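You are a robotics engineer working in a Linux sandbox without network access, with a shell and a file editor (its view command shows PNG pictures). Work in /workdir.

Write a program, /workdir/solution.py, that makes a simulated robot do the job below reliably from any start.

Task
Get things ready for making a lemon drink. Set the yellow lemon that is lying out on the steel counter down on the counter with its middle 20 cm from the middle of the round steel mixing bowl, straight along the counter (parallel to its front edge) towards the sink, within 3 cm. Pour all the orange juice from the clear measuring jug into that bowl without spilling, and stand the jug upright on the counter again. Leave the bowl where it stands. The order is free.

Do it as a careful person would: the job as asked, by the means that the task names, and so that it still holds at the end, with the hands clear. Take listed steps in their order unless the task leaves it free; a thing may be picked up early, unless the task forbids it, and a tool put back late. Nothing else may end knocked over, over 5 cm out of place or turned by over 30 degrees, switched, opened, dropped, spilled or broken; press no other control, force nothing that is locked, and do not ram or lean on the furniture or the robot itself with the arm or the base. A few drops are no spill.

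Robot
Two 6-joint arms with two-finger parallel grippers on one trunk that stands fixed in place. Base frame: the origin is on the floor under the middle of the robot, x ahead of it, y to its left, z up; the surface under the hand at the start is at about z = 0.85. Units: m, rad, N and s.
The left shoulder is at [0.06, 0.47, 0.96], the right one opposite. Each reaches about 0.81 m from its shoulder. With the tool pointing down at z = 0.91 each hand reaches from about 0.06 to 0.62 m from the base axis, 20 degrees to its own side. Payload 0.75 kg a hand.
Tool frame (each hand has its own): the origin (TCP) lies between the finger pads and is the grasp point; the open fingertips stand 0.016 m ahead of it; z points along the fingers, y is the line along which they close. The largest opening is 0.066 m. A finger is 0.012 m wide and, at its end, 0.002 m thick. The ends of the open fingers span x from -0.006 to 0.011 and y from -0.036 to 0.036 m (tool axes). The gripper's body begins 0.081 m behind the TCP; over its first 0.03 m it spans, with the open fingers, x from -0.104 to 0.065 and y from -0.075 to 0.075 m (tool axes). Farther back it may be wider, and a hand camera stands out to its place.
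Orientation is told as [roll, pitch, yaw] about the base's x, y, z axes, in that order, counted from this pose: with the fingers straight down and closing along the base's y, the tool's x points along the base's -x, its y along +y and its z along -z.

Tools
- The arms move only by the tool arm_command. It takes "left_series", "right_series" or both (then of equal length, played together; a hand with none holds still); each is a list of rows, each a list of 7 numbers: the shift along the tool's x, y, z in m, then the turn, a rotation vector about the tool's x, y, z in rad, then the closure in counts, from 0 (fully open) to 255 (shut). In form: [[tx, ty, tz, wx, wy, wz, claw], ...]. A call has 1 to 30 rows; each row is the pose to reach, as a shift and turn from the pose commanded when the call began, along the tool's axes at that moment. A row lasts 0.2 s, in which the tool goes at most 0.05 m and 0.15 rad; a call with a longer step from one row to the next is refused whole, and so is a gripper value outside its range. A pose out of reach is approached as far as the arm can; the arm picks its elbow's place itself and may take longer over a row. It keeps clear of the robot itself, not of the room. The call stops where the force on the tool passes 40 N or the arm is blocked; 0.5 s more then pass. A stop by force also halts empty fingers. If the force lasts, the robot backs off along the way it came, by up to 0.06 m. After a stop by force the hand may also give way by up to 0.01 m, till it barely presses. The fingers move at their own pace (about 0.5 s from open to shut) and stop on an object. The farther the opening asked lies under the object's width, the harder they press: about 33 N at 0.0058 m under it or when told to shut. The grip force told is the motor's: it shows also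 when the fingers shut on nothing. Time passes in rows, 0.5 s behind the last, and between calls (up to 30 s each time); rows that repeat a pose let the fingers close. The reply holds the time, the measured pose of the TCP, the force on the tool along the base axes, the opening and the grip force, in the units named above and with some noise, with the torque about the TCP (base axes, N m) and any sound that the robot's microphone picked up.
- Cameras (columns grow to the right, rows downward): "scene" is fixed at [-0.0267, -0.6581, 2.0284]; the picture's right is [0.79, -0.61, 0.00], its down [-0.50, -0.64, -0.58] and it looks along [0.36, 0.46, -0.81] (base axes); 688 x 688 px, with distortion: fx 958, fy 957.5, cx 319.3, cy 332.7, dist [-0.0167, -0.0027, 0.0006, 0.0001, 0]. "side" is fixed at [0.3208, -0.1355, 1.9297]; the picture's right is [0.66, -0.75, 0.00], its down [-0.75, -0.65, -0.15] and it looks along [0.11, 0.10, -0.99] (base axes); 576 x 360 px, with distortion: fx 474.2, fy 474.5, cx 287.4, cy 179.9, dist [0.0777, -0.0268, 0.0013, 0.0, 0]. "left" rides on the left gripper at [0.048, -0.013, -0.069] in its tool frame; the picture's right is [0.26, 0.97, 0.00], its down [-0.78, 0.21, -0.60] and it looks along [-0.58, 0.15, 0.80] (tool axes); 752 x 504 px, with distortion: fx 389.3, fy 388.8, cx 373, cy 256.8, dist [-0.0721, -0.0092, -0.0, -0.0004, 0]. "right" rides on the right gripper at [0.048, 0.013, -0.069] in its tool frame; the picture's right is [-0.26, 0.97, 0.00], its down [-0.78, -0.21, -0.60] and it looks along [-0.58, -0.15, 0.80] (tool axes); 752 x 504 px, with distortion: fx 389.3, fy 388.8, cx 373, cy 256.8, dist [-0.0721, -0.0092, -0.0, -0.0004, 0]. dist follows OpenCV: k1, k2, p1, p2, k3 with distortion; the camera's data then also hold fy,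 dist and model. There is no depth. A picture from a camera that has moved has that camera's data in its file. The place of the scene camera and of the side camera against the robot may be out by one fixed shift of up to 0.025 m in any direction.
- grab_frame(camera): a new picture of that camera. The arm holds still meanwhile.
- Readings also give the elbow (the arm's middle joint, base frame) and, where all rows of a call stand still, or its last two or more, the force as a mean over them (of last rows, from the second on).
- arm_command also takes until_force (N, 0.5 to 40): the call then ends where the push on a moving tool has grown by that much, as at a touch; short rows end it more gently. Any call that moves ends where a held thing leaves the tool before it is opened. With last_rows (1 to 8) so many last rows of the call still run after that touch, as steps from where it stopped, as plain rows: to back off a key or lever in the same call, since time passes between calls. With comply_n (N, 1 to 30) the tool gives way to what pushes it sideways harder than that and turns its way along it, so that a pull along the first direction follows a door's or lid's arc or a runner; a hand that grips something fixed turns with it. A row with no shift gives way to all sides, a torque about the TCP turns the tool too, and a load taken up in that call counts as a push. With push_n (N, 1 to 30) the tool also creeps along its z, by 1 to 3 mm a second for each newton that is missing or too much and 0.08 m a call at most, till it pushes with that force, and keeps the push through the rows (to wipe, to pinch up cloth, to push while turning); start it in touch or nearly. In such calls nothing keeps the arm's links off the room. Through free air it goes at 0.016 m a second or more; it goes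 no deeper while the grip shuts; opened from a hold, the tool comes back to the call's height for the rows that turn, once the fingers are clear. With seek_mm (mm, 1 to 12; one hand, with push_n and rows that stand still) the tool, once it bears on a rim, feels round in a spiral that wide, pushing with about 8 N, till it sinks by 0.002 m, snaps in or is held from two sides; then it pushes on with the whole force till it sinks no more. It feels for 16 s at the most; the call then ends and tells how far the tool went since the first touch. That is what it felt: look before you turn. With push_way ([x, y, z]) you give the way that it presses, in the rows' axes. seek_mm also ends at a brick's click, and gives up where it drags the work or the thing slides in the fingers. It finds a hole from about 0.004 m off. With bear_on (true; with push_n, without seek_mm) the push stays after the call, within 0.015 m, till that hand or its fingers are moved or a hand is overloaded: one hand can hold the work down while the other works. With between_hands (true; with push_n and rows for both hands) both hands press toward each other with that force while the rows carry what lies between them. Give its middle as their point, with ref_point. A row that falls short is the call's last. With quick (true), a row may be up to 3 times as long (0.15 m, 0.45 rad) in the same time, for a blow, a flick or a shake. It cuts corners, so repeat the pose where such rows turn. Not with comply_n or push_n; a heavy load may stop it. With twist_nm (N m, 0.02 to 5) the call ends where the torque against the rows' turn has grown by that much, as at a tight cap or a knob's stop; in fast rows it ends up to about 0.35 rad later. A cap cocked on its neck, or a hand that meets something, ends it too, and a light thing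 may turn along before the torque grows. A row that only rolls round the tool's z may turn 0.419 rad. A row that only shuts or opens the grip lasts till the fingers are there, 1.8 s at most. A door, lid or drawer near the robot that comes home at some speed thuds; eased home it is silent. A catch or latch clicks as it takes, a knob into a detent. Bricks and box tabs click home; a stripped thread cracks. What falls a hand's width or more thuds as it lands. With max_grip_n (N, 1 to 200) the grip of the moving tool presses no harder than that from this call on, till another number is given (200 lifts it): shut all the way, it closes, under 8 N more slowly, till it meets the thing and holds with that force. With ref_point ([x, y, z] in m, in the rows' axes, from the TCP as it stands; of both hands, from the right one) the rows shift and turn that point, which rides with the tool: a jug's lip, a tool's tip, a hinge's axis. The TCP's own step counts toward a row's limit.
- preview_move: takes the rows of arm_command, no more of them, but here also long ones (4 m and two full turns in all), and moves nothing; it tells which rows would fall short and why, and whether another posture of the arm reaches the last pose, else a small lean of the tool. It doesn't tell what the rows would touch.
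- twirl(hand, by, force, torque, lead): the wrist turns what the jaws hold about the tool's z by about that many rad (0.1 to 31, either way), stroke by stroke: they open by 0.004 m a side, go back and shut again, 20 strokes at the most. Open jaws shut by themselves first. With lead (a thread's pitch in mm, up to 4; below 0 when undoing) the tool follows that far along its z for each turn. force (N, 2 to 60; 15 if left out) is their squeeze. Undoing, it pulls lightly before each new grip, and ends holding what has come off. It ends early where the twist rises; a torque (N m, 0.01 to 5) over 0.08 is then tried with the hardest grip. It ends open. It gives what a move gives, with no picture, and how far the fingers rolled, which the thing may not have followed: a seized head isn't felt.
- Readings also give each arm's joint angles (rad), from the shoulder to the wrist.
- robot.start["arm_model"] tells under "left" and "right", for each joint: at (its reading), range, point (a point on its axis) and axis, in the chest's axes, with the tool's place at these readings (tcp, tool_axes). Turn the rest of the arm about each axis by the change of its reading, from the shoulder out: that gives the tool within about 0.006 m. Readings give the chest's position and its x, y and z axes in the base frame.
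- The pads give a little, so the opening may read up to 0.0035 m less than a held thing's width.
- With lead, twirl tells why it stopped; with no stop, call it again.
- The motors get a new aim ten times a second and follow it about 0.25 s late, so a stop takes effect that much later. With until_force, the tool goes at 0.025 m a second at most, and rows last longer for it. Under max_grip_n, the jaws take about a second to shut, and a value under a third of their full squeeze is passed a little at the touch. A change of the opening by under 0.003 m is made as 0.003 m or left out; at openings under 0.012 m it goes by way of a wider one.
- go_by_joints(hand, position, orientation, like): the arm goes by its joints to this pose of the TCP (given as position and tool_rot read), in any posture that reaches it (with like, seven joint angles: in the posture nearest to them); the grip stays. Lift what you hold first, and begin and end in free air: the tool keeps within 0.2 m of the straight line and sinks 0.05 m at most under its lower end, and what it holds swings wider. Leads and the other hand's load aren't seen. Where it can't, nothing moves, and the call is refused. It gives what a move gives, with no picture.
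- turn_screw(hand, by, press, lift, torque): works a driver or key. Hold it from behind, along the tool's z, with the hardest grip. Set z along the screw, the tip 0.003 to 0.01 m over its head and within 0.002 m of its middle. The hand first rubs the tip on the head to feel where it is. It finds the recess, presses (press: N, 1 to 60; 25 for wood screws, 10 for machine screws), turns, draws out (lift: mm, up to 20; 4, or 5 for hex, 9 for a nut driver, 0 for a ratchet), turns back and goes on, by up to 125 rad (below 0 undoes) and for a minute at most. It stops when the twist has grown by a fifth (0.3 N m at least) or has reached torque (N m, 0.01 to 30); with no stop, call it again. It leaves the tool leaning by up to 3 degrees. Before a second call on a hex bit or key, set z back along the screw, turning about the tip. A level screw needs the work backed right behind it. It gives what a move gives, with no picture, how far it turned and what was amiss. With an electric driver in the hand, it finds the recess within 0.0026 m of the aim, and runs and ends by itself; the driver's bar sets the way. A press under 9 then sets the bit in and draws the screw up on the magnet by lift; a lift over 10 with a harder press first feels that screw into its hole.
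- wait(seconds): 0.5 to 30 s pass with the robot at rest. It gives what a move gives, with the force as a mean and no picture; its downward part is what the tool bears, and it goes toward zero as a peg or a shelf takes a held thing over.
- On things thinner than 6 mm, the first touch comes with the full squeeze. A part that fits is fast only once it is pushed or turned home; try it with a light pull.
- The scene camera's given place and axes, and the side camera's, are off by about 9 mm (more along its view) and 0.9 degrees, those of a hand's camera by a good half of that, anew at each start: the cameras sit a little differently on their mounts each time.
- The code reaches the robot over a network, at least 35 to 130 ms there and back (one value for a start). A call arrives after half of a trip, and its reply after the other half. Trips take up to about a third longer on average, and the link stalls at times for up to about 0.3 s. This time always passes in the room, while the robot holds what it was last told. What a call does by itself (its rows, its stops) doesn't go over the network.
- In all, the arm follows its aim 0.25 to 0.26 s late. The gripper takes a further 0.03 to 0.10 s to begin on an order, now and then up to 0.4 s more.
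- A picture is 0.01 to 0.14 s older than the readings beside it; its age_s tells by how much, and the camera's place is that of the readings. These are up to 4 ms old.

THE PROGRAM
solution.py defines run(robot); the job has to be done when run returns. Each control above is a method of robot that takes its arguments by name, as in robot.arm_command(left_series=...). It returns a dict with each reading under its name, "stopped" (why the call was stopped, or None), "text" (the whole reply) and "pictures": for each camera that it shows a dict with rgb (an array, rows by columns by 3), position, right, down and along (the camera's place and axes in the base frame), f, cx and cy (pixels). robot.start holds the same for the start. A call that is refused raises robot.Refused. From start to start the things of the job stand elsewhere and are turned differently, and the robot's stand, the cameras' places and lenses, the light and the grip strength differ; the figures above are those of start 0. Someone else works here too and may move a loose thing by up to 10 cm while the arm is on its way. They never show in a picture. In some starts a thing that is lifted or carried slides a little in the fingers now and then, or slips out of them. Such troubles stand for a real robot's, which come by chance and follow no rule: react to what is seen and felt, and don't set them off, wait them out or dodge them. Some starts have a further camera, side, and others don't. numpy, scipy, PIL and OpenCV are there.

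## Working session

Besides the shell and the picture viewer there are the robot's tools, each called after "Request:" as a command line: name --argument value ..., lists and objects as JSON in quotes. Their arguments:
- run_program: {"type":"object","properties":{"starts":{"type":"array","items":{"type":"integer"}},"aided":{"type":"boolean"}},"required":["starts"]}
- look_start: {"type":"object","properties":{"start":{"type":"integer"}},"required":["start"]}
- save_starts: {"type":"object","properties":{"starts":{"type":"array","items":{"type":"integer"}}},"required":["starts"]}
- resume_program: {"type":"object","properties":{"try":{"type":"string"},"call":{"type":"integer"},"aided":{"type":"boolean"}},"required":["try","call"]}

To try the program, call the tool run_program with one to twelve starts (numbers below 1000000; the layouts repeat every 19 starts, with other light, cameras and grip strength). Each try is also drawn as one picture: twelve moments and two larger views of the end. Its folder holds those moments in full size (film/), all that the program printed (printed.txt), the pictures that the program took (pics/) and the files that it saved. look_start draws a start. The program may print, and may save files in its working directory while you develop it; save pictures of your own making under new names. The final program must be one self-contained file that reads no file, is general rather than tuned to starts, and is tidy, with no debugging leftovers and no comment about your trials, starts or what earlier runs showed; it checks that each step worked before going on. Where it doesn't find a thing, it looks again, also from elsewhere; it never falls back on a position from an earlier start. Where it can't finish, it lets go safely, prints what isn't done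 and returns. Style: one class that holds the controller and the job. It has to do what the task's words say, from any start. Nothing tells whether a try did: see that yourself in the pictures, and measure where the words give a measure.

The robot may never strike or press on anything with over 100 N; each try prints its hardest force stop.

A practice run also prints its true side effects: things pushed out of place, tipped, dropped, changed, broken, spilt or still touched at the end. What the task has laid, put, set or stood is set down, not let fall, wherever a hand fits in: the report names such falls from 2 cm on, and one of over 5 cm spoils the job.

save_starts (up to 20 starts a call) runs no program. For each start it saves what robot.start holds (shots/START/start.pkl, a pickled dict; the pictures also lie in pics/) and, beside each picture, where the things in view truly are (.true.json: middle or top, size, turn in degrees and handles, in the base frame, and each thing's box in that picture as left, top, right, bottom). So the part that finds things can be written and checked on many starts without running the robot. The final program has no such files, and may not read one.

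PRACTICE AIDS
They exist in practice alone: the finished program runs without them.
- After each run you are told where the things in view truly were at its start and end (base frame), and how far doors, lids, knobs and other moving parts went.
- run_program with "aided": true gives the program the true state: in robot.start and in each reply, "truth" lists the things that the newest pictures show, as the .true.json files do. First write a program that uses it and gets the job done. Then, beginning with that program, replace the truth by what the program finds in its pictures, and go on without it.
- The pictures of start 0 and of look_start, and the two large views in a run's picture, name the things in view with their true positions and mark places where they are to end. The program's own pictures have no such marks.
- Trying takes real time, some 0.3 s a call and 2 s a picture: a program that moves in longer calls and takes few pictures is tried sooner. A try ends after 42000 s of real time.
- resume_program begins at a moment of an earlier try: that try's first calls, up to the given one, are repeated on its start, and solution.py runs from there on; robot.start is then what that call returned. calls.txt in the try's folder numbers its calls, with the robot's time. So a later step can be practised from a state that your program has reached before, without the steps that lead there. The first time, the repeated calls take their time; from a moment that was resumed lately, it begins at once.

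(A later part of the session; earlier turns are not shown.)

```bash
            share -= np.sin(2 * np.pi * share) / (4 * np.pi)
            radius, height, azimuth, aside = arcs[0] + share * change
            axes = about_z(azimuth + aside) @ turn(share * spin) @ leans[0]
            poses.append((self.shoulder + radius * towards(azimuth) + height * UP + HAND * axes[:, 2], axes))
        return poses

    def play(self, poses, **options):
        """Command the poses, one a row. False if the arm was stopped on the way."""
        poses = [pose for a, b in zip([self.aim] + poses, poses) for pose in self.between(a, b, 0.048, 0.145)]
        closure = int(round(255 * (1 - self.opening / FULL_OPENING)))
        for first in range(0, len(poses), 30):
            place, axes = self.aim
            part = poses[first:first + 30]
            rows = [[*(axes.T @ (p - place)).tolist(), *turn_of(axes.T @ a).tolist(), closure]
                    for p, a in part]
            self.state = self.robot.arm_command(right_series=rows, **options)
            self.aim = self.pose() if self.state["stopped"] else part[-1]
            if self.held_width and self.state["right_gripper_width"] < 0.5 * self.held_width:
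                self.held_width = None
                raise RuntimeError("what the hand held has slipped out")
            if self.state["stopped"]:
                return False
        return True

    def move(self, poses):
        if not self.play(poses):
            raise RuntimeError(f"the arm was stopped: {self.state['stopped']}")

    def set_opening(self, opening, **options):
        self.opening, self.held_width = opening, None
        self.play([self.aim] * 3, **options)
        return self.state["right_gripper_width"]

    def lead(self, pose):
        """The command for a pose, given how far the soft joints now trail their command."""
        place, axes = self.pose()
        shift, spin = self.aim[0] - place, turn_of(self.aim[1] @ axes.T)
        shift *= min(1.0, 0.035 / (np.linalg.norm(shift) + 1e-9))
        spin *= min(1.0, 0.12 / (np.linalg.norm(spin) + 1e-9))
        return pose[0] + shift, turn(spin) @ pose[1]

    def slide(self, pose, within=0.002):
        """Go straight to a pose, and shift the command until the readings tell that pose."""
        for _ in range(6):
            place, axes = self.pose()
            if np.linalg.norm(place - pose[0]) < within and np.linalg.norm(turn_of(axes @ pose[1].T)) < 10 * within:
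                break
            self.move(self.between(self.aim, self.lead(pose), 0.014, 0.05))

    def nearest(self, poses):
        place, axes = self.pose()
        return int(np.argmin([np.linalg.norm(p - place) + 0.1 * np.linalg.norm(a - axes) for p, a in poses]))

    def follow(self, poses, size=16):
        """Take a load along a path in parts, easing the joints' trail into each. Goes on after two stops."""
        stops = 0
        while poses:
            part = [self.lead(pose) for pose in poses[:size]]
            error = np.clip(self.aim[0] - (2 * part[0][0] - part[min(1, len(part) - 1)][0]), -0.015, 0.015)
            if self.play([(place + share * error, axes) for (place, axes), share
                          in zip(part, np.linspace(1, 0, len(part) + 1)[1:])]):
                poses = poses[size:]
                continue
            stops += 1
            if stops > 2:
                raise RuntimeError(f"the arm was stopped: {self.state['stopped']}")
            poses = poses[self.nearest(poses[:size]):]

    def joint_path(self, waypoints):
        poses = [self.forward(waypoints[0])]
        for a, b in zip(waypoints, waypoints[1:]):
            for joints in np.linspace(a, b, int(np.abs(b - a).max() / 0.02) + 2)[1:]:
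                place, axes = self.forward(joints)
                if np.linalg.norm(place - poses[-1][0]) > 0.025 or np.abs(axes - poses[-1][1]).max() > 0.08:
                    poses.append((place, axes))
        return poses[1:] + [self.forward(waypoints[-1])]

    def lifted_joints(self, pose, lift):
        """Joints for the pose drawn back along the fingers and lifted, within easy reach."""
        if not lift:
            return self.inverse(pose)
        place, axes = raised(drawn_back(pose, 0.3 * lift), lift)
        while np.linalg.norm(self.wrist((place, axes))) > MAX_SPAN - 0.01:
            place = place - 0.01 * unit(self.wrist((place, axes)) * FLAT + 0.1 * UP)
        return np.clip(self.inverse((place, axes)), self.limits[:, 0] + 0.1, self.limits[:, 1] - 0.1)

    def travel(self, pose):
        """Take the empty hand to a pose by the joints, over the top where the direct way is tight."""
        wanted = min(0.06, self.clearance([self.aim, pose]) - 0.004)
        ways = []
        for lift in (0.0, 0.06, 0.12, 0.2):
            way = self.joint_path([self.inverse(self.aim), self.lifted_joints(self.aim, lift),
                                   self.lifted_joints(pose, lift), self.inverse(pose)])
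            ways.append((-self.clearance(way), way))
            if -ways[-1][0] >= wanted:
                break
        self.move(cheapest(ways)[1])
EOF
cat > vision.py <<'EOF'

    # ------------------------------------------------------------- pictures

    def view_of(self, camera):
        return self.develop(self.robot.grab_frame(camera=camera)["pictures"][camera])

    @staticmethod
    def develop(picture):
        """A picture with its colour cast and brightness evened out, and its camera."""
        rgb = picture["rgb"].astype(np.float32)
        light = rgb.mean(2)
        mid = rgb[(light > 0.5 * np.percentile(light, 75)) & (light <= max(np.median(light), 220))] + 1
        rgb /= np.median(mid / mid.mean(1, keepdims=True), 0)
        rgb = cv2.GaussianBlur(rgb * np.float32(130.0 / np.median(mid)), (0, 0), 0.8)
        return {"rgb": rgb, "hsv": cv2.split(cv2.cvtColor(rgb, cv2.COLOR_RGB2HSV)),
                "edges": {}, "free": np.ones(light.shape, np.uint8),
                "place": np.array(picture["position"]),
                "axes": np.array([picture["right"], picture["down"], picture["along"]]),
                "focal": np.array([picture["f"], picture.get("fy", picture["f"])]),
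                "middle": np.array([picture["cx"], picture["cy"]]),
                "dist": np.array(picture.get("dist", np.zeros(5)), float)}

    def hand_view(self):
        """A picture of the hand camera with the fingers masked, and the tool's place as read."""
        view = self.view_of("right")
        left, _, right = np.linalg.svd(view["axes"].T @ self.camera_axes)
        axes = left @ right
        view["tool"] = view["place"] - axes @ self.given_mount
        if self.opening == FULL_OPENING and self.mount_rate < 0.55:
            self.find_mount(view)
        view["place"] = view["tool"] + axes @ self.mount
        closed = np.array([0.0, (FULL_OPENING - self.state["right_gripper_width"]) / 2, 0.0])
        for side in (1, -1):
            corners = self.project(view, ((FINGER - closed) * [1, side, 1]) @ axes.T + view["tool"])
            corners[[0, 3]] += 2000 * unit(corners[[0, 3]] - corners[[1, 2]])
            cv2.fillPoly(view["free"], [corners.astype(np.int32)], 0)
        view["free"] = cv2.erode(view["free"], np.ones((13, 13)))
        return view

    def find_mount(self, view):
        """Correct where the hand camera sits by where it sees the open fingertips."""
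        view = dict(view, place=self.given_mount, axes=self.camera_axes, edges={})
        moves = grid((SHIFT_X, steps(0.016, 0.001)), (SHIFT_Y, steps(0.014, 0.001)), (SHIFT_Z, steps(0.02, 0.002)))
        pose, _ = self.sweep(view, self.finger_shape, (np.zeros(3), np.eye(3)), moves)
        pose, rate = self.fit(view, self.finger_shape, pose, [0.001, 0.001, 0.0015, 0.004, 0.004, 0.008],
                              blurs=(2.0, 1.2, 0.8))
        if rate > self.mount_rate:
            self.mount, self.mount_rate = self.given_mount - pose[0], rate

    @staticmethod
    def project(view, points):
        """Pixels of points; those far outside the view land far outside the picture."""
        seen = (points - view["place"]) @ view["axes"].T
        depth = np.maximum(seen[..., 2], 1e-3)
        x, y = seen[..., 0] / depth, seen[..., 1] / depth
        k1, k2, p1, p2, k3 = view["dist"]
        r2 = np.minimum(x * x + y * y, 2.0)
        gain = 1 + r2 * (k1 + r2 * (k2 + r2 * k3)) + 2 * (p1 * y + p2 * x).clip(-0.01, 0.01)
        return np.stack([x * gain + p2 * r2, y * gain + p1 * r2], -1) * view["focal"] + view["middle"]

    @staticmethod
    def at_height(view, pixel, height):
        bent = ((np.asarray(pixel) - view["middle"]) / view["focal"]).reshape(1, 1, 2)
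        x, y = cv2.undistortPoints(bent, np.eye(3), view["dist"]).ravel()
        way = np.array([x, y, 1.0]) @ view["axes"]
        return view["place"] + way * (height - view["place"][2]) / min(way[2], -1e-3)

    @staticmethod
    def sample(field, pixels):
        flat = pixels.reshape(-1, pixels.shape[-2], 2).astype(np.float32)
        values = cv2.remap(field, flat, None, cv2.INTER_LINEAR, borderMode=cv2.BORDER_CONSTANT)
        return values.reshape(pixels.shape[:-1] + field.shape[2:])

    @staticmethod
    def edges(view, kind, blur):
        """Edge directions as doubled angles, so that faint outlines count as strong ones do."""
        fields = view["edges"]
        if kind not in fields:
            red, green, blue = cv2.split(view["rgb"])
            colour = (red + green) / 2 - blue
            layers = [colour] if kind == "colour" else [(red + green + blue) / 3, 0.5 * colour]
            slopes = [(cv2.Sobel(layer, cv2.CV_32F, 1, 0), cv2.Sobel(layer, cv2.CV_32F, 0, 1))
                      for layer in layers]
            xx, yy, xy = (sum(s[i] * s[j] for s in slopes) for i, j in ((0, 0), (1, 1), (0, 1)))
            floor = 4 * np.median(xx + yy) + (90.0 if kind == "colour" else 12.0) ** 2
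            scale = cv2.dilate(xx + yy, np.ones((3, 3))) + floor
            fields[kind] = np.dstack([yy - xx, -2 * xy]) * (view["free"] / scale)[..., None]
        if (kind, blur) not in fields:
            fields[kind, blur] = cv2.GaussianBlur(fields[kind], (0, 0), blur)
        return fields[kind, blur]

    @staticmethod
    def orange(view):
        hue, saturation, _ = view["hsv"]
        return (np.clip((saturation - 0.1) / 0.25, 0, 1) * ((hue > 12) & (hue < 40))).astype(np.float32)

    # --------------------------------------------------------------- shapes
    # A shape gives its outline, in short pieces, as seen from a point of its own frame.

    @staticmethod
    def finger_shape(_eye):
        finger = np.vstack([line(a, b, count) for a, b, count in zip(FINGER, FINGER[1:], (12, 8, 12))])
        return np.vstack([finger, finger * [1, -1, 1]])

    @staticmethod
    def bowl_shape(_eye):
        angles = np.linspace(0, 2 * np.pi, 61)
        return np.vstack([pieces(ring(BOWL_RADIUS, BOWL_HEIGHT - 0.002, angles)),
                          pieces(ring(BOWL_RADIUS - 0.006, BOWL_HEIGHT - 0.001, angles))])

    @staticmethod
    def lemon_shape(eye):
        size = np.array([LEMON_HALF_LENGTH, LEMON_RADIUS, LEMON_RADIUS])
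        eye = eye / size
        across = unit(np.cross(eye, [1.0, 0.01, 0.0]))
        along = unit(np.cross(eye, across))
        angles = np.linspace(0, 2 * np.pi, 73)[:, None]
        circle = np.sqrt(max(1 - 1 / (eye @ eye), 0)) * (np.cos(angles) * across + np.sin(angles) * along)
        return pieces((eye / (eye @ eye) + circle) * size)

    @staticmethod
    def wall_radius(height):
        return JUG_FOOT_RADIUS + (JUG_RIM_RADIUS - JUG_FOOT_RADIUS) * height / JUG_HEIGHT

    @staticmethod
    def rim_shape(_eye, spout=0.0):
        angles = np.linspace(-np.pi, np.pi, 73)
        bulge = spout * np.sin(np.clip(1 - (np.pi - np.abs(angles)) / 0.51, 0, 1) * np.pi / 2) ** 2
        return pieces(ring(JUG_RIM_RADIUS - 0.0005 - bulge * (JUG_LIP[0] + JUG_RIM_RADIUS), JUG_HEIGHT, angles))

    def wall_shape(self, eye):
        """The two flanks of the jug and the near edge of its foot."""
        half = np.arccos(min(self.wall_radius(eye[2]) / np.hypot(eye[0], eye[1]), 0.999))
        angles = heading(eye) + np.linspace(-half, half, 21)
        foot = ring(JUG_FOOT_RADIUS, 0.0, angles)
        top = ring(self.wall_radius(0.12), 0.12, angles)
        return np.vstack([pieces(foot), line(foot[0], top[0], 16), line(foot[-1], top[-1], 16)])

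    @staticmethod
    def handle_shape(eye):
        x, z = HANDLE_X - HANDLE_BEND, HANDLE_TOP - HANDLE_BEND
        bend = np.linspace(0, np.pi / 2, 7)[1:-1]
        spine = np.vstack([
            np.linspace([JUG_RIM_RADIUS + 0.002, 0, HANDLE_TOP], [x, 0, HANDLE_TOP], 5),
            np.stack([x + HANDLE_BEND * np.sin(bend), 0 * bend, z + HANDLE_BEND * np.cos(bend)], 1),
            np.linspace([HANDLE_X, 0, z], [HANDLE_X - 0.001, 0, HANDLE_END], 20)])
        way = unit(np.gradient(spine, axis=0))
        out = unit(np.cross(way, eye - spine))
        wide = np.array([0.0, HANDLE_HALF_WIDTH, 0.0])
        thick = np.cross(way, [0.0, HANDLE_HALF_THICKNESS, 0.0])
        a, b = (out @ wide)[:, None], (out * thick).sum(1, keepdims=True)
        flank = (a * wide + b * thick) / np.hypot(a, b)
        angles = np.linspace(0, np.pi, 6)[:, None]
        tip = spine[-1] + np.cos(angles) * flank[-1] + np.sin(angles) * 0.006 * way[-1]
        return np.vstack([pieces(spine + flank), pieces(spine - flank), pieces(tip)])

    def juice_shape(self, _eye, level):
        return pieces(ring(self.wall_radius(level) - 0.002, level, np.linspace(0, 2 * np.pi, 41)))

    def body_shape(self, eye):
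        return np.vstack([self.rim_shape(eye), self.wall_shape(eye)])

    def jug_shape(self, eye):
        return np.vstack([self.rim_shape(eye, 1.0), self.wall_shape(eye), self.handle_shape(eye)])

    def filled_jug_shape(self, eye):
        return np.vstack([self.jug_shape(eye)] + [self.juice_shape(eye, self.level)] * (self.level > 0))

    # ------------------------------------------------------- fitting shapes

    @staticmethod
    def outline(view, shape, pose):
        place, axes = pose
        return shape(axes.T @ (view["place"] - place)) @ axes.T + place

    def support(self, view, outline, kind, blur):
        """How well each piece of an outline lies on an edge of its own direction."""
        ends = self.project(view, outline)
        way = unit(ends[..., 1, :] - ends[..., 0, :])
        edge = self.sample(self.edges(view, kind, blur), ends.mean(-2))
        return edge[..., 0] * (way[..., 0] ** 2 - way[..., 1] ** 2) \
            + edge[..., 1] * 2 * way[..., 0] * way[..., 1]

    def match(self, view, shape, pose, kind="all", blur=0.8):
        """The mean support of as much of a shape as is in sight."""
        outline = self.outline(view, shape, pose)
        in_sight = self.sample(view["free"], self.project(view, outline.mean(1))).sum()
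        return float(self.support(view, outline, kind, blur).sum() / max(in_sight, len(outline) / 4))

    def rates(self, view, outline, pivot, moves, kind, blur):
        """The mean support of an outline after each move (a shift, and a turn about the pivot)."""
        rates = []
        for part in np.array_split(moves, 1 + len(moves) // 500):
            moved = (outline - pivot).reshape(-1, 3) @ turn(part[:, 3:]).transpose(0, 2, 1)
            moved = (moved + pivot + part[:, None, :3]).reshape(len(part), -1, 2, 3)
            rates.append(self.support(view, moved, kind, blur).mean(1))
        return np.concatenate(rates)

    def sweep(self, view, shape, pose, moves, kind="all", blur=2.0):
        """The best of the given moves of a shape, and the rates of them all."""
        rates = self.rates(view, self.outline(view, shape, pose), pose[0], moves, kind, blur)
        best = moves[rates.argmax()]
        return (pose[0] + best[:3], turn(best[3:]) @ pose[1]), rates

    @staticmethod
    def peaks(places, rates, count, gap):
        """The best-rated places that lie a gap apart, each with its rate."""
        for _ in range(count):
            best = places[rates.argmax()]
            yield best, rates.max()
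            rates = np.where(np.linalg.norm(places - best, axis=1) < gap, -1.0, rates)

    def fit(self, view, shape, pose, spread, kind="all", blurs=(3.0, 2.0, 1.2, 0.8)):
        """Draw a shape onto the picture's edges by ever narrower random search.

        spread tells how far each shift and turn may be off. Returns the pose and its rate.
        """
        place, axes = pose
        spread = np.asarray(spread, float)
        random = np.random.default_rng(0)
        mean, cover = np.zeros(6), np.eye(6)
        for blur in blurs:
            move = mean * spread
            eye = (turn(move[3:]) @ axes).T @ (view["place"] - place - move[:3])
            outline = shape(eye) @ axes.T + place
            pivot = outline.mean((0, 1))
            for _ in range(5):
                tries = np.vstack([mean, random.multivariate_normal(mean, cover, 400)])
                rates = self.rates(view, outline, pivot, tries * spread, kind, blur)
                best = tries[np.argsort(0.003 / blur * (tries ** 2).sum(1) - rates)[:40]]
                cover = 0.3 * cover + 0.7 * (best - mean).T @ (best - mean) / len(best)
                mean = best.mean(0)
            cover = 2.0 * cover + 1e-4 * np.eye(6)
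        move = mean * spread
        return turned((place + move[:3], axes), pivot + move[:3], turn(move[3:])), float(rates[0])

    def track(self, view, shape, pose, reach, spin):
        """The pose of a shape that lies within reach, and about spin in angle, of the one expected."""
        step = reach / 8
        moves = grid(*((way, steps(reach, step)) for way in (SHIFT_X, SHIFT_Y, SHIFT_Z)))
        rates = self.sweep(view, shape, pose, moves, blur=3.0)[1] - 0.02 * (moves ** 2).sum(1) / reach ** 2
        fits = [self.fit(view, shape, (pose[0] + shift, pose[1]), [step] * 3 + [spin] * 3)
                for shift, _ in self.peaks(moves[:, :3], rates, 3, 2.5 * step)]
        pose = max(fits, key=lambda fit: fit[1])[0]
        return pose, self.match(view, shape, pose)

    @staticmethod
    def levelled(view, pose):
        """The pose of a thing that is known to stand upright, and by what the hand's tilt is misread."""
        twist = Rotation.align_vectors([UP], [pose[1][:, 2]])[0].as_matrix()
        return turned(pose, view["tool"], twist), twist

    # ------------------------------------------------- things in one picture

    @staticmethod
    def area_grid(step):
        (x0, x1), (y0, y1) = WORK_AREA
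        return grid((SHIFT_X, np.arange(x0, x1, step)), (SHIFT_Y, np.arange(y0, y1, step)))

    def bowl_in(self, view):
        """The likeliest middle of the bowl's foot, and its rate."""
        pose, _ = self.sweep(view, self.bowl_shape, (COUNTER_Z * UP, np.eye(3)), self.area_grid(0.006))
        pose, rate = self.fit(view, self.bowl_shape, pose, [0.004, 0.004, 0, 0, 0, 0], blurs=(1.2, 0.8))
        return pose[0], rate

    def lemon_spot_in(self, view):
        """The place on the counter of the yellow patch that is nearest to the lemon in size, or None."""
        hue, saturation, value = view["hsv"]
        mask = (hue > 40) & (hue < 66) & (saturation > 0.55) & (value > 110)
        mask = cv2.morphologyEx(mask.astype(np.uint8), cv2.MORPH_OPEN, np.ones((3, 3)))
        _, _, stats, middles = cv2.connectedComponentsWithStats(mask)
        spots = []
        for area, middle in zip(stats[1:, cv2.CC_STAT_AREA], middles[1:]):
            place = self.at_height(view, middle, COUNTER_Z + LEMON_RADIUS)
            scale = view["focal"][0] / np.linalg.norm(place - view["place"])
            share = area / (np.pi * LEMON_RADIUS * LEMON_HALF_LENGTH * scale ** 2)
            if inside(place, WORK_AREA) and 0.25 < share < 2.5:
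                spots.append((abs(np.log(share)), place))
        return cheapest(spots)[1]

    def lemon_in(self, view):
        """The pose of the lemon on the counter as seen from afar, or None."""
        place = self.lemon_spot_in(view)
        if place is None:
            return None
        moves = grid((SHIFT_X, steps(0.024, 0.003)), (SHIFT_Y, steps(0.024, 0.003)))
        tries = [self.sweep(view, self.lemon_shape, (place, about_z(yaw)), moves, "colour")
                 for yaw in np.arange(0, np.pi, np.pi / 12)]
        pose = max(tries, key=lambda item: item[1].max())[0]
        pose, rate = self.fit(view, self.lemon_shape, pose, [0.003, 0.003, 0, 0, 0, 0.15], "colour", (1.2, 0.8))
        return pose if rate > 0.25 else None

    def lemon_near(self, view, reach):
        """The pose of the lemon close before the hand, where it may lie with either end up; or None."""
        place, axes = self.lemon
        moves = grid(*((way, steps(reach, reach / 8)) for way in (SHIFT_X, SHIFT_Y, SHIFT_Z)))
        fits = []
        for pitch in (-0.23, 0.0, 0.23):
            pose, _ = self.sweep(view, self.lemon_shape, (place, axes @ about_y(pitch)), moves, "colour", 3.0)
            fits.append(self.fit(view, self.lemon_shape, pose, [0.003] * 3 + [0.1, 0.1, 0.2]))
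        pose = max(fits, key=lambda fit: fit[1])[0]
        if self.match(view, self.lemon_shape, pose, "colour") < 0.3:
            return None
        return pose[0], about_z(heading(pose[1][:, 0]))

    def jug_spots_in(self, view):
        """Likely places of the filled jug, each after its rate: where orange lies inside its outline."""
        places = self.area_grid(0.008)[:, :3] + COUNTER_Z * UP
        disc = np.vstack([ring(r, 0.025, np.arange(0, 6.28, 0.006 / r)) for r in (0.015, 0.03, 0.042)])
        shares = self.sample(self.orange(view), self.project(view, places[:, None] + disc)).mean(1)
        moves = grid((SHIFT_X, steps(0.039, 0.003)), (SHIFT_Y, steps(0.039, 0.003)))
        spots = []
        for place, share in self.peaks(places, shares, 3, 0.1):
            pose, rates = self.sweep(view, self.body_shape, (place, np.eye(3)), moves, blur=1.2)
            spots.append((rates.max() + 0.1 * share, pose[0]))
        return spots

    def jug_in(self, view, near):
        """The jug's pose in a picture from above, by its rim, then its wall, then its handle; or None."""
        moves = grid((SHIFT_X, steps(0.14, 0.004)), (SHIFT_Y, steps(0.14, 0.004)), (SHIFT_Z, steps(0.016, 0.008)))
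        _, rates = self.sweep(view, self.rim_shape, (near, np.eye(3)), moves, blur=3.0)
        leans = grid((TURN_X + JUG_HEIGHT * SHIFT_Y, steps(0.12, 0.015)),
                     (TURN_Y - JUG_HEIGHT * SHIFT_X, steps(0.12, 0.015)))
        fits = []
        for shift, _ in self.peaks(moves[:, :3], rates, 3, 0.02):
            pose, _ = self.sweep(view, self.body_shape, (near + shift, np.eye(3)), leans, blur=3.0)
            fits.append(self.fit(view, self.body_shape, pose, [0.004, 0.004, 0.005, 0.04, 0.04, 0]))
        place, axes = max(fits, key=lambda fit: fit[1])[0]
        pose = max(((place, axes @ about_z(yaw)) for yaw in np.arange(0, 2 * np.pi, 0.04)),
                   key=lambda pose: self.match(view, self.jug_shape, pose, blur=2.0))
        pose, rate = self.fit(view, self.jug_shape, pose, [0.002] * 3 + [0.02, 0.02, 0.04], blurs=(2.0, 1.2, 0.8))
        return pose if rate > 0.28 else None

    def juice_share(self, view, pose):
        """How much of the jug's floor looks orange."""
        floor = np.vstack([ring(r, 0.004, np.arange(0, 6.28, 0.003 / r)) for r in np.arange(0.005, 0.046, 0.005)])
        return float(self.sample(self.orange(view), self.project(view, floor @ pose[1].T + pose[0])).mean())

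    def level_in(self, view, pose):
        """The height of the juice in the jug; 0 if it is empty."""
        if self.juice_share(view, pose) < 0.25:
            return 0.0
        return max(np.arange(0.004, 0.12, 0.0005), key=lambda level: self.match(
            view, lambda eye: self.juice_shape(eye, level), pose, "colour", 1.2))
EOF
cat > plan.py <<'EOF'

    # ------------------------------------------------------------- planning

    def viewpoint(self, target, bearing, dip, distance):
        """The pose in reach that comes nearest to showing a point above the fingers in the way asked for."""
        sight = unit(np.array([-0.02, -0.29, 1.0])) @ self.camera_axes
        options = []
        for aside, lean, nearer in itertools.product((0, 0.3, -0.3, 0.6, -0.6, 1.0, -1.0, 1.6, -1.6),
                                                     (0, 0.15, 0.3, 0.45, 0.6, 0.8), (0, 0.04, -0.04, -0.1)):
            axes = self.pointing(bearing + aside, dip - lean)
            pose = (target - axes @ (self.mount + (distance - nearer) * sight), axes)
            cost = (aside / 0.6) ** 2 + (lean / 0.3) ** 2 + (nearer / 0.05) ** 2 + 0.5 * self.strain([pose])
            options.append((cost, pose))
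        return next((pose for _, pose in ranked(options) if self.clearance([pose]) > 0.04), None)

    def jug_hold(self, point, side, dip):
        """The jug's pose in the tool's frame when a point of it is pinched from within and without."""
        axes = self.pointing(heading(point) + side * np.pi / 2, dip).T
        return -axes @ point - GRIP_DEPTH * UP, axes

    def grip_cost(self, jug, hold):
        """The cost of the hand's way to or from the jug where it stands."""
        grip = tool_for(jug, hold)
        path = [drawn_back(grip, back) for back in np.linspace(JUG_STANDOFF, 0, 4)] + [raised(grip, 0.04)]
        return self.cost(path, "jug")

    def tipping(self, side, swing, skew, short):
        """Poses of the jug for each row of the pour: briskly to near the first drop, then slowly.

        It is tipped across the arm's line (swing), a little askew of its spout
        (skew) and short of the bowl's middle, all of which save reach.
        """
        outward = unit((self.bowl - self.shoulder) * FLAT)
        way = heading(outward) + side * swing
        ready = np.arctan((JUG_HEIGHT - self.level) / 0.075) - 0.22
        poses = []
        for tilt in np.r_[np.arange(0, ready, 0.045), np.arange(ready, np.radians(FULL_TILT), 0.0175)]:
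            axes = turn(tilt * towards(way + np.pi / 2)) @ about_z(way + np.pi - side * skew)
            foot = JUG_HEIGHT * np.cos(tilt) + (JUG_LIP[0] + JUG_FOOT_RADIUS) * np.sin(tilt)
            lip = (self.bowl - 0.02 * towards(way) + (BOWL_HEIGHT + POUR_GAP + max(foot, 0.0)) * UP
                   - (short + 0.14 * max(1 - tilt / ready, 0.0)) * outward)
            poses.append((lip - axes @ JUG_LIP, axes))
        return poses

    def plan_tipping(self, side, hold):
        """The cost and the tool's poses of the easiest pour with this hold."""
        styles = itertools.product((1.57, 1.4), (0.0, 0.2, 0.35, 0.45), np.arange(0, 0.075, 0.01))
        best = (np.inf, None)
        for cost, style in ranked(((skew / 0.35) ** 2 + (short / 0.03) ** 2 + 1.57 - swing, (swing, skew, short))
                                  for swing, skew, short in styles):
            if cost < best[0]:
                poses = [tool_for(jug, hold) for jug in self.tipping(side, *style)]
                best = cheapest([best, (cost + 4 * self.cost(poses[::3], "jug"), poses)])
        return best

    def plan_carry(self, start, end, hold):
        """The cost and the poses of a lift of the jug and its swing to a pose in the air."""
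        body = JUG_POINTS @ hold[1].T + hold[0]
        options = []
        for lift in (0.17, 0.12, 0.085):
            swing = self.swung(raised(start, lift), end)
            poses = self.between(start, raised(start, lift), 0.014) + swing
            options.append((self.cost(poses, "jug") + tightness(self.clearance(swing, "jug", body=body)), poses))
        return cheapest(options)

    def plan_pour(self):
        """The cost, and the side and hold, of the best grip on the handle that can carry the jug and pour."""
        holds = [(side, dip, self.jug_hold(HANDLE_GRIP, side, dip))
                 for side in (1, -1) for dip in np.radians([20, 25, 32, 40])]
        best = (np.inf, None)
        for cost, side, hold in ranked((self.grip_cost(self.jug, hold) + ((dip - 0.44) / 0.25) ** 2, side, hold)
                                       for side, dip, hold in holds):
            tipping, poses = self.plan_tipping(side, hold) if cost < best[0] else (np.inf, None)
            if poses:
                carry = self.plan_carry(tool_for(self.jug, hold), poses[0], hold)[0]
                best = cheapest([best, (cost + tipping + carry, (side, hold))])
        return best

    def stands(self, turns):
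        """Free poses for the jug on the counter with the given turns, each after its cost."""
        place, axes = self.jug
        (x0, x1), (y0, y1) = STANDING_ROOM
        spots = [place] + [np.array([x, y, place[2]]) for x in (x0, x1) for y in np.arange(y0, y1, 0.04)]
        poses = [(10 * apart(spot, place) + abs(yaw), (spot, about_z(yaw) @ axes)) for spot in spots for yaw in turns]
        return ranked((cost + tightness(self.clearance([pose], "jug", -1.0, JUG_POINTS)), pose) for cost, pose in poses)

    def with_jug_at(self, pose, plan):
        """What a plan would cost if the jug stood elsewhere."""
        jug, self.jug = self.jug, pose
        cost = plan()[0]
        self.jug = jug
        return cost

    def plan_stand(self, hold):
        """Where to stand the jug after the pour: where it was, unless that is in the lemon's way."""
        best = (np.inf, None)
        for cost, pose in self.stands((0.0, 0.5, -0.5)):
            if cost < best[0]:
                cost += self.grip_cost(pose, hold) + self.plan_carry(tool_for(pose, hold), self.aim, hold)[0]
            if cost < best[0]:
                hindrance = 0.0 if self.lemon is None else min(self.with_jug_at(pose, self.plan_lemon), 20.0)
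                best = cheapest([best, (cost + max(hindrance - 2.0, 0.0), pose)])
        return best[1] or self.jug

    def plan_turn(self, plan):
        """A hold on the rim from above and a pose to bring the jug to with it, where a plan can work; or None."""
        holds = [self.jug_hold(ring(JUG_RIM_RADIUS - 0.002, JUG_HEIGHT - 0.008, angle), side, dip)
                 for angle in np.radians([70, 100, 130, -70, -100, -130]) for side in (1, -1) for dip in (1.57, 1.3)]
        holds = ranked((self.grip_cost(self.jug, hold), hold) for hold in holds)
        for _, pose in self.stands(steps(1.2, 0.4))[:60]:
            ways = [(cost + self.grip_cost(pose, hold) + self.cost(self.swung(
                raised(tool_for(self.jug, hold), 0.02), raised(tool_for(pose, hold), 0.02)), "jug"), hold)
                for cost, hold in holds[:8]]
            way = [(place, self.jug[1]) for place in np.linspace(self.jug[0], pose[0], 8)]
            cost, hold = cheapest(ways)
            if cost < 3 and self.clearance(way, "jug", -1.0, JUG_POINTS) > 0.01 and self.with_jug_at(pose, plan) < 8:
                return hold, pose
        return None

    def lemon_goal(self):
        return (self.bowl + LEMON_GAP * TO_SINK) * FLAT + (COUNTER_Z + LEMON_RADIUS) * UP

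    @staticmethod
    def lemon_approach(grip):
        """The poses from which the hand looks at the lemon on its way in."""
        place, axes = grip
        return [(place + axes @ offset, axes) for offset in ([0.02, 0, -0.12], [0, 0, -0.06], [0, 0, -0.03])]

    def lemon_grips(self, place, bearings):
        """The ways to hold the lemon at a place on the counter as (cost, dip, pose), the best first."""
        options = []
        for (bearing, fault), dip in itertools.product(bearings, np.radians(np.arange(45, 116, 10))):
            grip = drawn_back((place, self.pointing(bearing, dip)), 0.002)
            path = self.lemon_approach(grip) + [grip, raised(grip, LEMON_LIFT)]
            options.append((fault + self.cost(path, "lemon", 0.0) + ((dip - 1.15) / 0.6) ** 2, dip, grip))
        return ranked(options)

    def plan_lemon_carry(self, take, lay):
        """The cost and the poses of the lowest free way for the held lemon, to just above where it is laid."""
        options = []
        for lift in (LEMON_LIFT, 0.19):
            swing = self.swung(raised(take, lift), raised(lay, lift))
            poses = (self.between(take, raised(take, lift), 0.012) + swing
                     + self.between(swing[-1], raised(lay, 0.02), 0.012))
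            gap = self.clearance(swing, "lemon", -1.0, np.zeros((1, 3))) - LEMON_RADIUS
            options.append((self.cost(poses, "lemon", 0.0) + tightness(gap) + 30 * (lift - LEMON_LIFT), poses))
        return cheapest(options)

    def plan_laying(self, takes):
        """The cost and the best pair of poses for taking the lemon, of those given, and laying it."""
        lays = self.lemon_grips(self.lemon_goal(), [(bearing, 0.0) for bearing in np.arange(0, 6.28, 0.26)])
        pairs = ranked((take[0] + lay[0] + ((take[1] - lay[1]) / 0.25) ** 2, take[2], lay[2])
                       for take in takes for lay in lays if abs(take[1] - lay[1]) < 0.6)
        best = (np.inf, None)
        for cost, take, lay in pairs[:100]:
            if cost < best[0]:
                best = cheapest([best, (cost + self.plan_lemon_carry(take, lay)[0], (take, lay))])
        return best

    def plan_lemon(self):
        """The same for all grips across the lemon's waist."""
        place, axes = self.lemon
        along = [(heading(axes[:, 0]) + end + aside, (aside / 0.25) ** 2)
                 for end in (0, np.pi) for aside in (0, 0.2, -0.2, 0.35, -0.35)]
        return self.plan_laying(self.lemon_grips(place, along))
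EOF
cat > job.py <<'EOF'

    # ------------------------------------------------------- finding things

    def glance(self, pictures=None):
        """Update the bowl and the lemon from the fixed cameras; returns their views."""
        views = {name: self.develop(pictures[name]) if pictures else self.view_of(name) for name in self.shifts}
        bowls = {name: self.bowl_in(view) for name, view in views.items()}
        lemons = {name: self.lemon_in(view) for name, view in views.items()}
        self.seen_bowl = {name: place for name, (place, rate) in bowls.items() if rate > 0.2}
        self.seen_lemon = {name: pose for name, pose in lemons.items() if pose}
        if self.seen_bowl:
            self.bowl = self.agreed(self.seen_bowl)
        if self.seen_lemon:
            place = self.agreed({name: pose[0] for name, pose in self.seen_lemon.items()})
            self.lemon = place, list(self.seen_lemon.values())[-1][1]
        return views

    def agreed(self, places):
        return np.mean([place + self.shifts[name] for name, place in places.items()], axis=0)

    def look_at(self, target, bearing, dip, distance):
        pose = self.viewpoint(target, bearing, dip, distance)
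        if pose is None:
            return None
        self.travel(pose)
        return self.hand_view()

    def scan(self):
        """Views of the hand camera along the counter; the arm's moves also uncover the fixed cameras'."""
        for y in (-0.3, -0.1, 0.1, -0.45, 0.25):
            spot = np.array([0.43, y, COUNTER_Z])
            view = self.look_at(spot + 0.1 * UP, 0.6 * heading(spot - self.shoulder), 1.3, 0.38)
            if view:
                yield spot, view

    def bowl_guesses(self):
        if self.bowl is not None:
            yield self.bowl
        for _, view in self.scan():
            self.glance()
            place, rate = self.bowl_in(view)
            if self.seen_bowl or rate > 0.15:
                yield self.bowl if self.seen_bowl else place

    def find_bowl(self):
        """Measure the bowl with the hand camera, and bring the fixed cameras into line with that."""
        for near in self.bowl_guesses():
            view = self.look_at(near + BOWL_HEIGHT * UP, heading(near - self.shoulder), 1.1, 0.38)
            pose, rate = self.track(view, self.bowl_shape, (near, np.eye(3)), 0.06, 0.06) if view else (None, 0)
            if rate > 0.3:
                self.bowl = self.levelled(view, pose)[0][0] * FLAT + COUNTER_Z * UP
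                for name, place in self.seen_bowl.items():
                    if apart(self.bowl, place) < 0.08:
                        self.shifts[name] = self.bowl - place
                self.bowl_checked = True
                return
        raise RuntimeError("the bowl was not found")

    def jug_guesses(self):
        if self.jug is not None:
            yield self.jug[0]
        spots = [(-rate, place + self.shifts[name])
                 for name, view in self.glance().items() for rate, place in self.jug_spots_in(view)]
        for _, place in ranked(spots)[:3]:
            yield place
        for spot, view in self.scan():
            pose = self.jug_in(view, spot)
            if pose:
                yield self.levelled(view, pose)[0][0]

    def find_jug(self):
        """Measure the upright jug and its juice from above."""
        for near in self.jug_guesses():
            for bearing in (0.2, 0.6):
                view = self.look_at(near + 0.11 * UP, bearing, 1.4, 0.3)
                pose = view and self.jug_in(view, near)
                if not pose:
                    break
                self.jug, self.level = self.levelled(view, pose)[0], self.level_in(view, pose)
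                if apart(self.jug[0], near) < 0.05:
                    return
                near = self.jug[0]
        raise RuntimeError("the jug was not found standing upright")

    def park(self, aside=0.0):
        self.travel((self.shoulder + [0.22, aside - 0.03, 0.28], self.pointing(2 * aside, 1.4)))

    def find_lemon(self):
        """Find the lemon, and measure how far it is from its goal."""
        for aside in (0.0, -0.15, 0.15):
            self.park(aside)
            self.glance()
            misses = [pose[0] - self.seen_bowl[name] - LEMON_GAP * TO_SINK
                      for name, pose in self.seen_lemon.items() if name in self.seen_bowl]
            if misses:
                self.lemon_miss = apart(np.mean(misses, axis=0), 0)
                return
        for _, view in self.scan():
            pose = self.lemon_in(view)
            if pose:
                self.lemon, self.lemon_miss = pose, apart(pose[0], self.lemon_goal())
                return
        raise RuntimeError("the lemon was not found")

    # -------------------------------------------------------------- the jug

    def follow_jug(self, view, twist, reach, spin):
        """The jug's pose in a view close by, where the hand's tilt is misread by twist."""
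        expected = turned(self.jug, view["tool"], twist.T)
        pose, rate = self.track(view, self.filled_jug_shape, expected, reach, spin) if view else (None, 0)
        if rate < 0.17:
            raise RuntimeError("the jug is no longer where it was seen")
        return pose

    def take_jug(self, hold):
        """Steer the fingers round the jug's handle or rim by the hand camera, and shut them."""
        place, axes = self.jug
        bearing = heading(tool_for(self.jug, hold)[1][:, 1]) - np.pi / 2
        view = self.look_at(place + axes @ [0.035, 0.0, 0.085], bearing, 0.95, 0.27)
        if view is None:
            raise RuntimeError("the jug can't be looked at from the side")
        self.jug, twist = self.levelled(view, self.follow_jug(view, np.eye(3), 0.036, 0.05))
        place, axes = tool_for(self.jug, hold)
        grip = (place, twist.T @ axes)
        self.release = JUG_OPENING
        self.set_opening(JUG_OPENING)
        self.travel(drawn_back(grip, JUG_STANDOFF))
        for back in (JUG_STANDOFF, 0.045):
            self.slide(drawn_back(grip, back), 0.003)
            view = self.hand_view()
            seen = turned(self.follow_jug(view, twist, 0.018, 0.02), view["tool"], twist)
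            shift = tool_for(seen, hold)[0] - grip[0]
            self.jug, grip = (self.jug[0] + shift, self.jug[1]), (grip[0] + shift, grip[1])
        self.slide(grip)
        width = self.set_opening(0.0, max_grip_n=200)
        return width, twist

    def set_down(self, pose, press):
        """Lower the load from just above a pose until the counter bears it, then let go."""
        self.slide(raised(pose, 0.02), 0.003)
        self.play(self.between(self.aim, raised(self.aim, -0.02 - press), 0.004))
        self.let_go()

    def let_go(self):
        """Open the fingers as far as there is room, and draw them back."""
        self.set_opening(self.release)
        self.play(self.between(self.aim, drawn_back(self.aim, 0.09), 0.015))
        self.release = FULL_OPENING
        self.set_opening(FULL_OPENING)

    def tip(self, poses):
        """Tip the jug along the poses, let it drain, and right it again whatever happens."""
        self.slide(poses[0], 0.006)
        try:
            self.follow(poses[1:])
            self.state = self.robot.wait(seconds=4)
        finally:
            if self.held_width:
                self.follow(poses[:self.nearest(poses) + 1:3][::-1])

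    def stand_jug(self, hold, twist):
        """Bring the jug back from the air and stand it on the counter."""
        self.glance()
        self.jug = self.plan_stand(hold)
        place, axes = tool_for(self.jug, hold)
        grip = (place, twist.T @ axes)
        way = self.plan_carry(grip, self.pose(), hold)[1]
        way = way or self.between(grip, raised(grip, 0.085), 0.014) + self.swung(raised(grip, 0.085), self.pose())
        self.follow(way[:1:-1])
        self.set_down(grip, 0.002)

    def turn_jug(self, plan):
        """Take the jug by its rim and stand it so that a plan can work."""
        way = self.plan_turn(plan)
        if way is None:
            raise RuntimeError("the jug stands where the arm can't work with it")
        hold, goal = way
        _, twist = self.take_jug(hold)
        place, axes = tool_for(goal, hold)
        grip, end = self.pose(), (place, twist.T @ axes)
        self.jug = goal
        self.follow(self.between(grip, raised(grip, 0.02), 0.005) + self.swung(raised(grip, 0.02), raised(end, 0.02)))
        self.set_down(end, 0.002)
        self.find_jug()

    def pour_juice(self):
        self.find_jug()
        if self.level > 0 and self.plan_pour()[1] is None:
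            self.turn_jug(self.plan_pour)
        if self.level > 0:
            self.empty_jug()
            self.find_jug()
        self.poured = self.level == 0

    def empty_jug(self):
        plan = self.plan_pour()[1]
        if plan is None:
            raise RuntimeError("no grip on the handle reaches the bowl")
        side, hold = plan
        width, twist = self.take_jug(hold)
        if not 0.006 < width < 0.014:
            raise RuntimeError("the fingers missed the handle")
        self.held_width = width
        grip = self.pose()
        poses = self.plan_tipping(side, hold)[1]
        way = poses and self.plan_carry(grip, poses[0], hold)[1]
        if not way:
            raise RuntimeError("there is no free way from the jug to the bowl")
        try:
            self.follow(way, 30)
            self.glance()
            poses = self.plan_tipping(side, hold)[1]
            if poses is None:
                raise RuntimeError("the bowl is out of reach")
            self.tip(poses)
        finally:
            if self.held_width:
                self.stand_jug(hold, twist)

    # ------------------------------------------------------------ the lemon

    def take_lemon(self, grip):
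        """Steer the open fingers round the lemon by the hand camera, and shut them gently."""
        self.travel(self.lemon_approach(grip)[0])
        for stage, reach in enumerate((0.036, 0.02, 0.012)):
            self.slide(self.lemon_approach(grip)[stage], 0.003 if stage else 0.006)
            lemon = self.lemon_near(self.hand_view(), reach)
            if lemon is None or abs(lemon[1][:, 0] @ grip[1][:, 1]) > 0.55:
                raise RuntimeError("the lemon is no longer as it was seen")
            self.lemon = lemon
            grip = drawn_back((lemon[0], grip[1]), 0.002)
        self.slide(grip)
        width = self.set_opening(0.0, max_grip_n=LEMON_SQUEEZE)
        if not 0.045 < width < 0.0645:
            raise RuntimeError("the fingers missed the lemon")
        self.held_width = width

    def lay_lemon(self):
        self.find_lemon()
        if self.lemon_miss < LEMON_TOLERANCE / 2:
            return
        if self.plan_lemon()[1] is None and self.jug is not None:
            self.turn_jug(self.plan_lemon)
        plan = self.plan_lemon()[1]
        if plan is None:
            raise RuntimeError("the lemon or its goal is out of reach")
        take, lay = plan
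        self.lemon_miss = np.inf
        self.take_lemon(take)
        grip = self.pose()
        # The lemon in the hand tells how far off each fixed camera is in this part of the counter.
        for name, pose in self.seen_lemon.items():
            shift = (grip[0] + 0.002 * grip[1][:, 2] - pose[0]) * FLAT
            if apart(shift, self.shifts[name]) < 0.035:
                self.shifts[name] = shift
        if self.seen_bowl:
            self.bowl = self.agreed(self.seen_bowl)
        lay = drawn_back((self.lemon_goal(), lay[1]), 0.002)
        lay[0][2] = grip[0][2]
        way = self.plan_lemon_carry(grip, lay)[1]
        if way is None:
            raise RuntimeError("there is no free way for the lemon")
        try:
            self.follow(way, 30)
        finally:
            if self.held_width:
                place, axes = self.pose()
                self.set_down(lay if apart(place, lay[0]) < 0.03 else (place * FLAT + lay[0][2] * UP, axes), 0.005)
        self.lemon = self.lemon_goal(), about_z(heading(lay[1][:, 1]) - np.pi / 2)
        self.find_lemon()

    # -------------------------------------------------------------- the job

    def attempt(self, step):
        """Run a step; if it fails, say why and free the hand. True if it ran to its end."""
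        try:
            step()
            return True
        except (RuntimeError, self.robot.Refused) as trouble:
            print(f"{step.__name__}: {trouble}")
        try:
            if self.clearance([self.aim]) < 0.08 or self.opening != FULL_OPENING:
                self.let_go()
        except self.robot.Refused as trouble:
            print(f"let_go: {trouble}")
        return False

    def work(self):
        self.glance(self.robot.start["pictures"])
        for _ in range(ROUNDS):
            if not self.bowl_checked and not self.attempt(self.find_bowl):
                continue
            if not self.poured:
                self.attempt(self.pour_juice)
            self.attempt(self.lay_lemon)
            if self.poured and self.lemon_miss < LEMON_TOLERANCE / 2:
                break
        self.attempt(self.park)
        if not self.poured:
            print("Not done: the jug was not seen standing upright and empty.")
        if self.lemon_miss > LEMON_TOLERANCE:
            print("Not done: the lemon was not seen at its place beside the bowl.")


def run(robot):
    LemonDrink(robot).work()
EOF
cat > dev.py <<'EOF'


import pickle, time
np.set_printoptions(precision=3, suppress=True, linewidth=200)
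mm = lambda v: np.round(np.array(v) * 1000).astype(int).tolist()


class Spy:
    def __init__(s, robot):
        s.r = robot; s.start = robot.start; s.Refused = robot.Refused; s.truth = {}; s.note(robot.start); s.fmax = 0
    def note(s, r):
        for t in r.get('truth') or []: s.truth[t['name']] = t
        return r
    def grab_frame(s, **k):
        r = s.note(s.r.grab_frame(**k)); s.pic = r['pictures'][k['camera']]; return r
    def wait(s, **k): return s.note(s.r.wait(**k))
    def arm_command(s, **k):
        r = s.note(s.r.arm_command(**k)); s.fmax = max(s.fmax, np.linalg.norm(r['right_ft_force']))
        if r['stopped']: print('   STOP', r['clock'], r['stopped'], r['text'][:300].replace('\n', ' '))
        return r


class Dev(LemonDrink):
    log = []
    def t(s, name):
        t = s.robot.truth.get(name)
        return None if t is None else np.array(t['centre'])
    def tjug(s):
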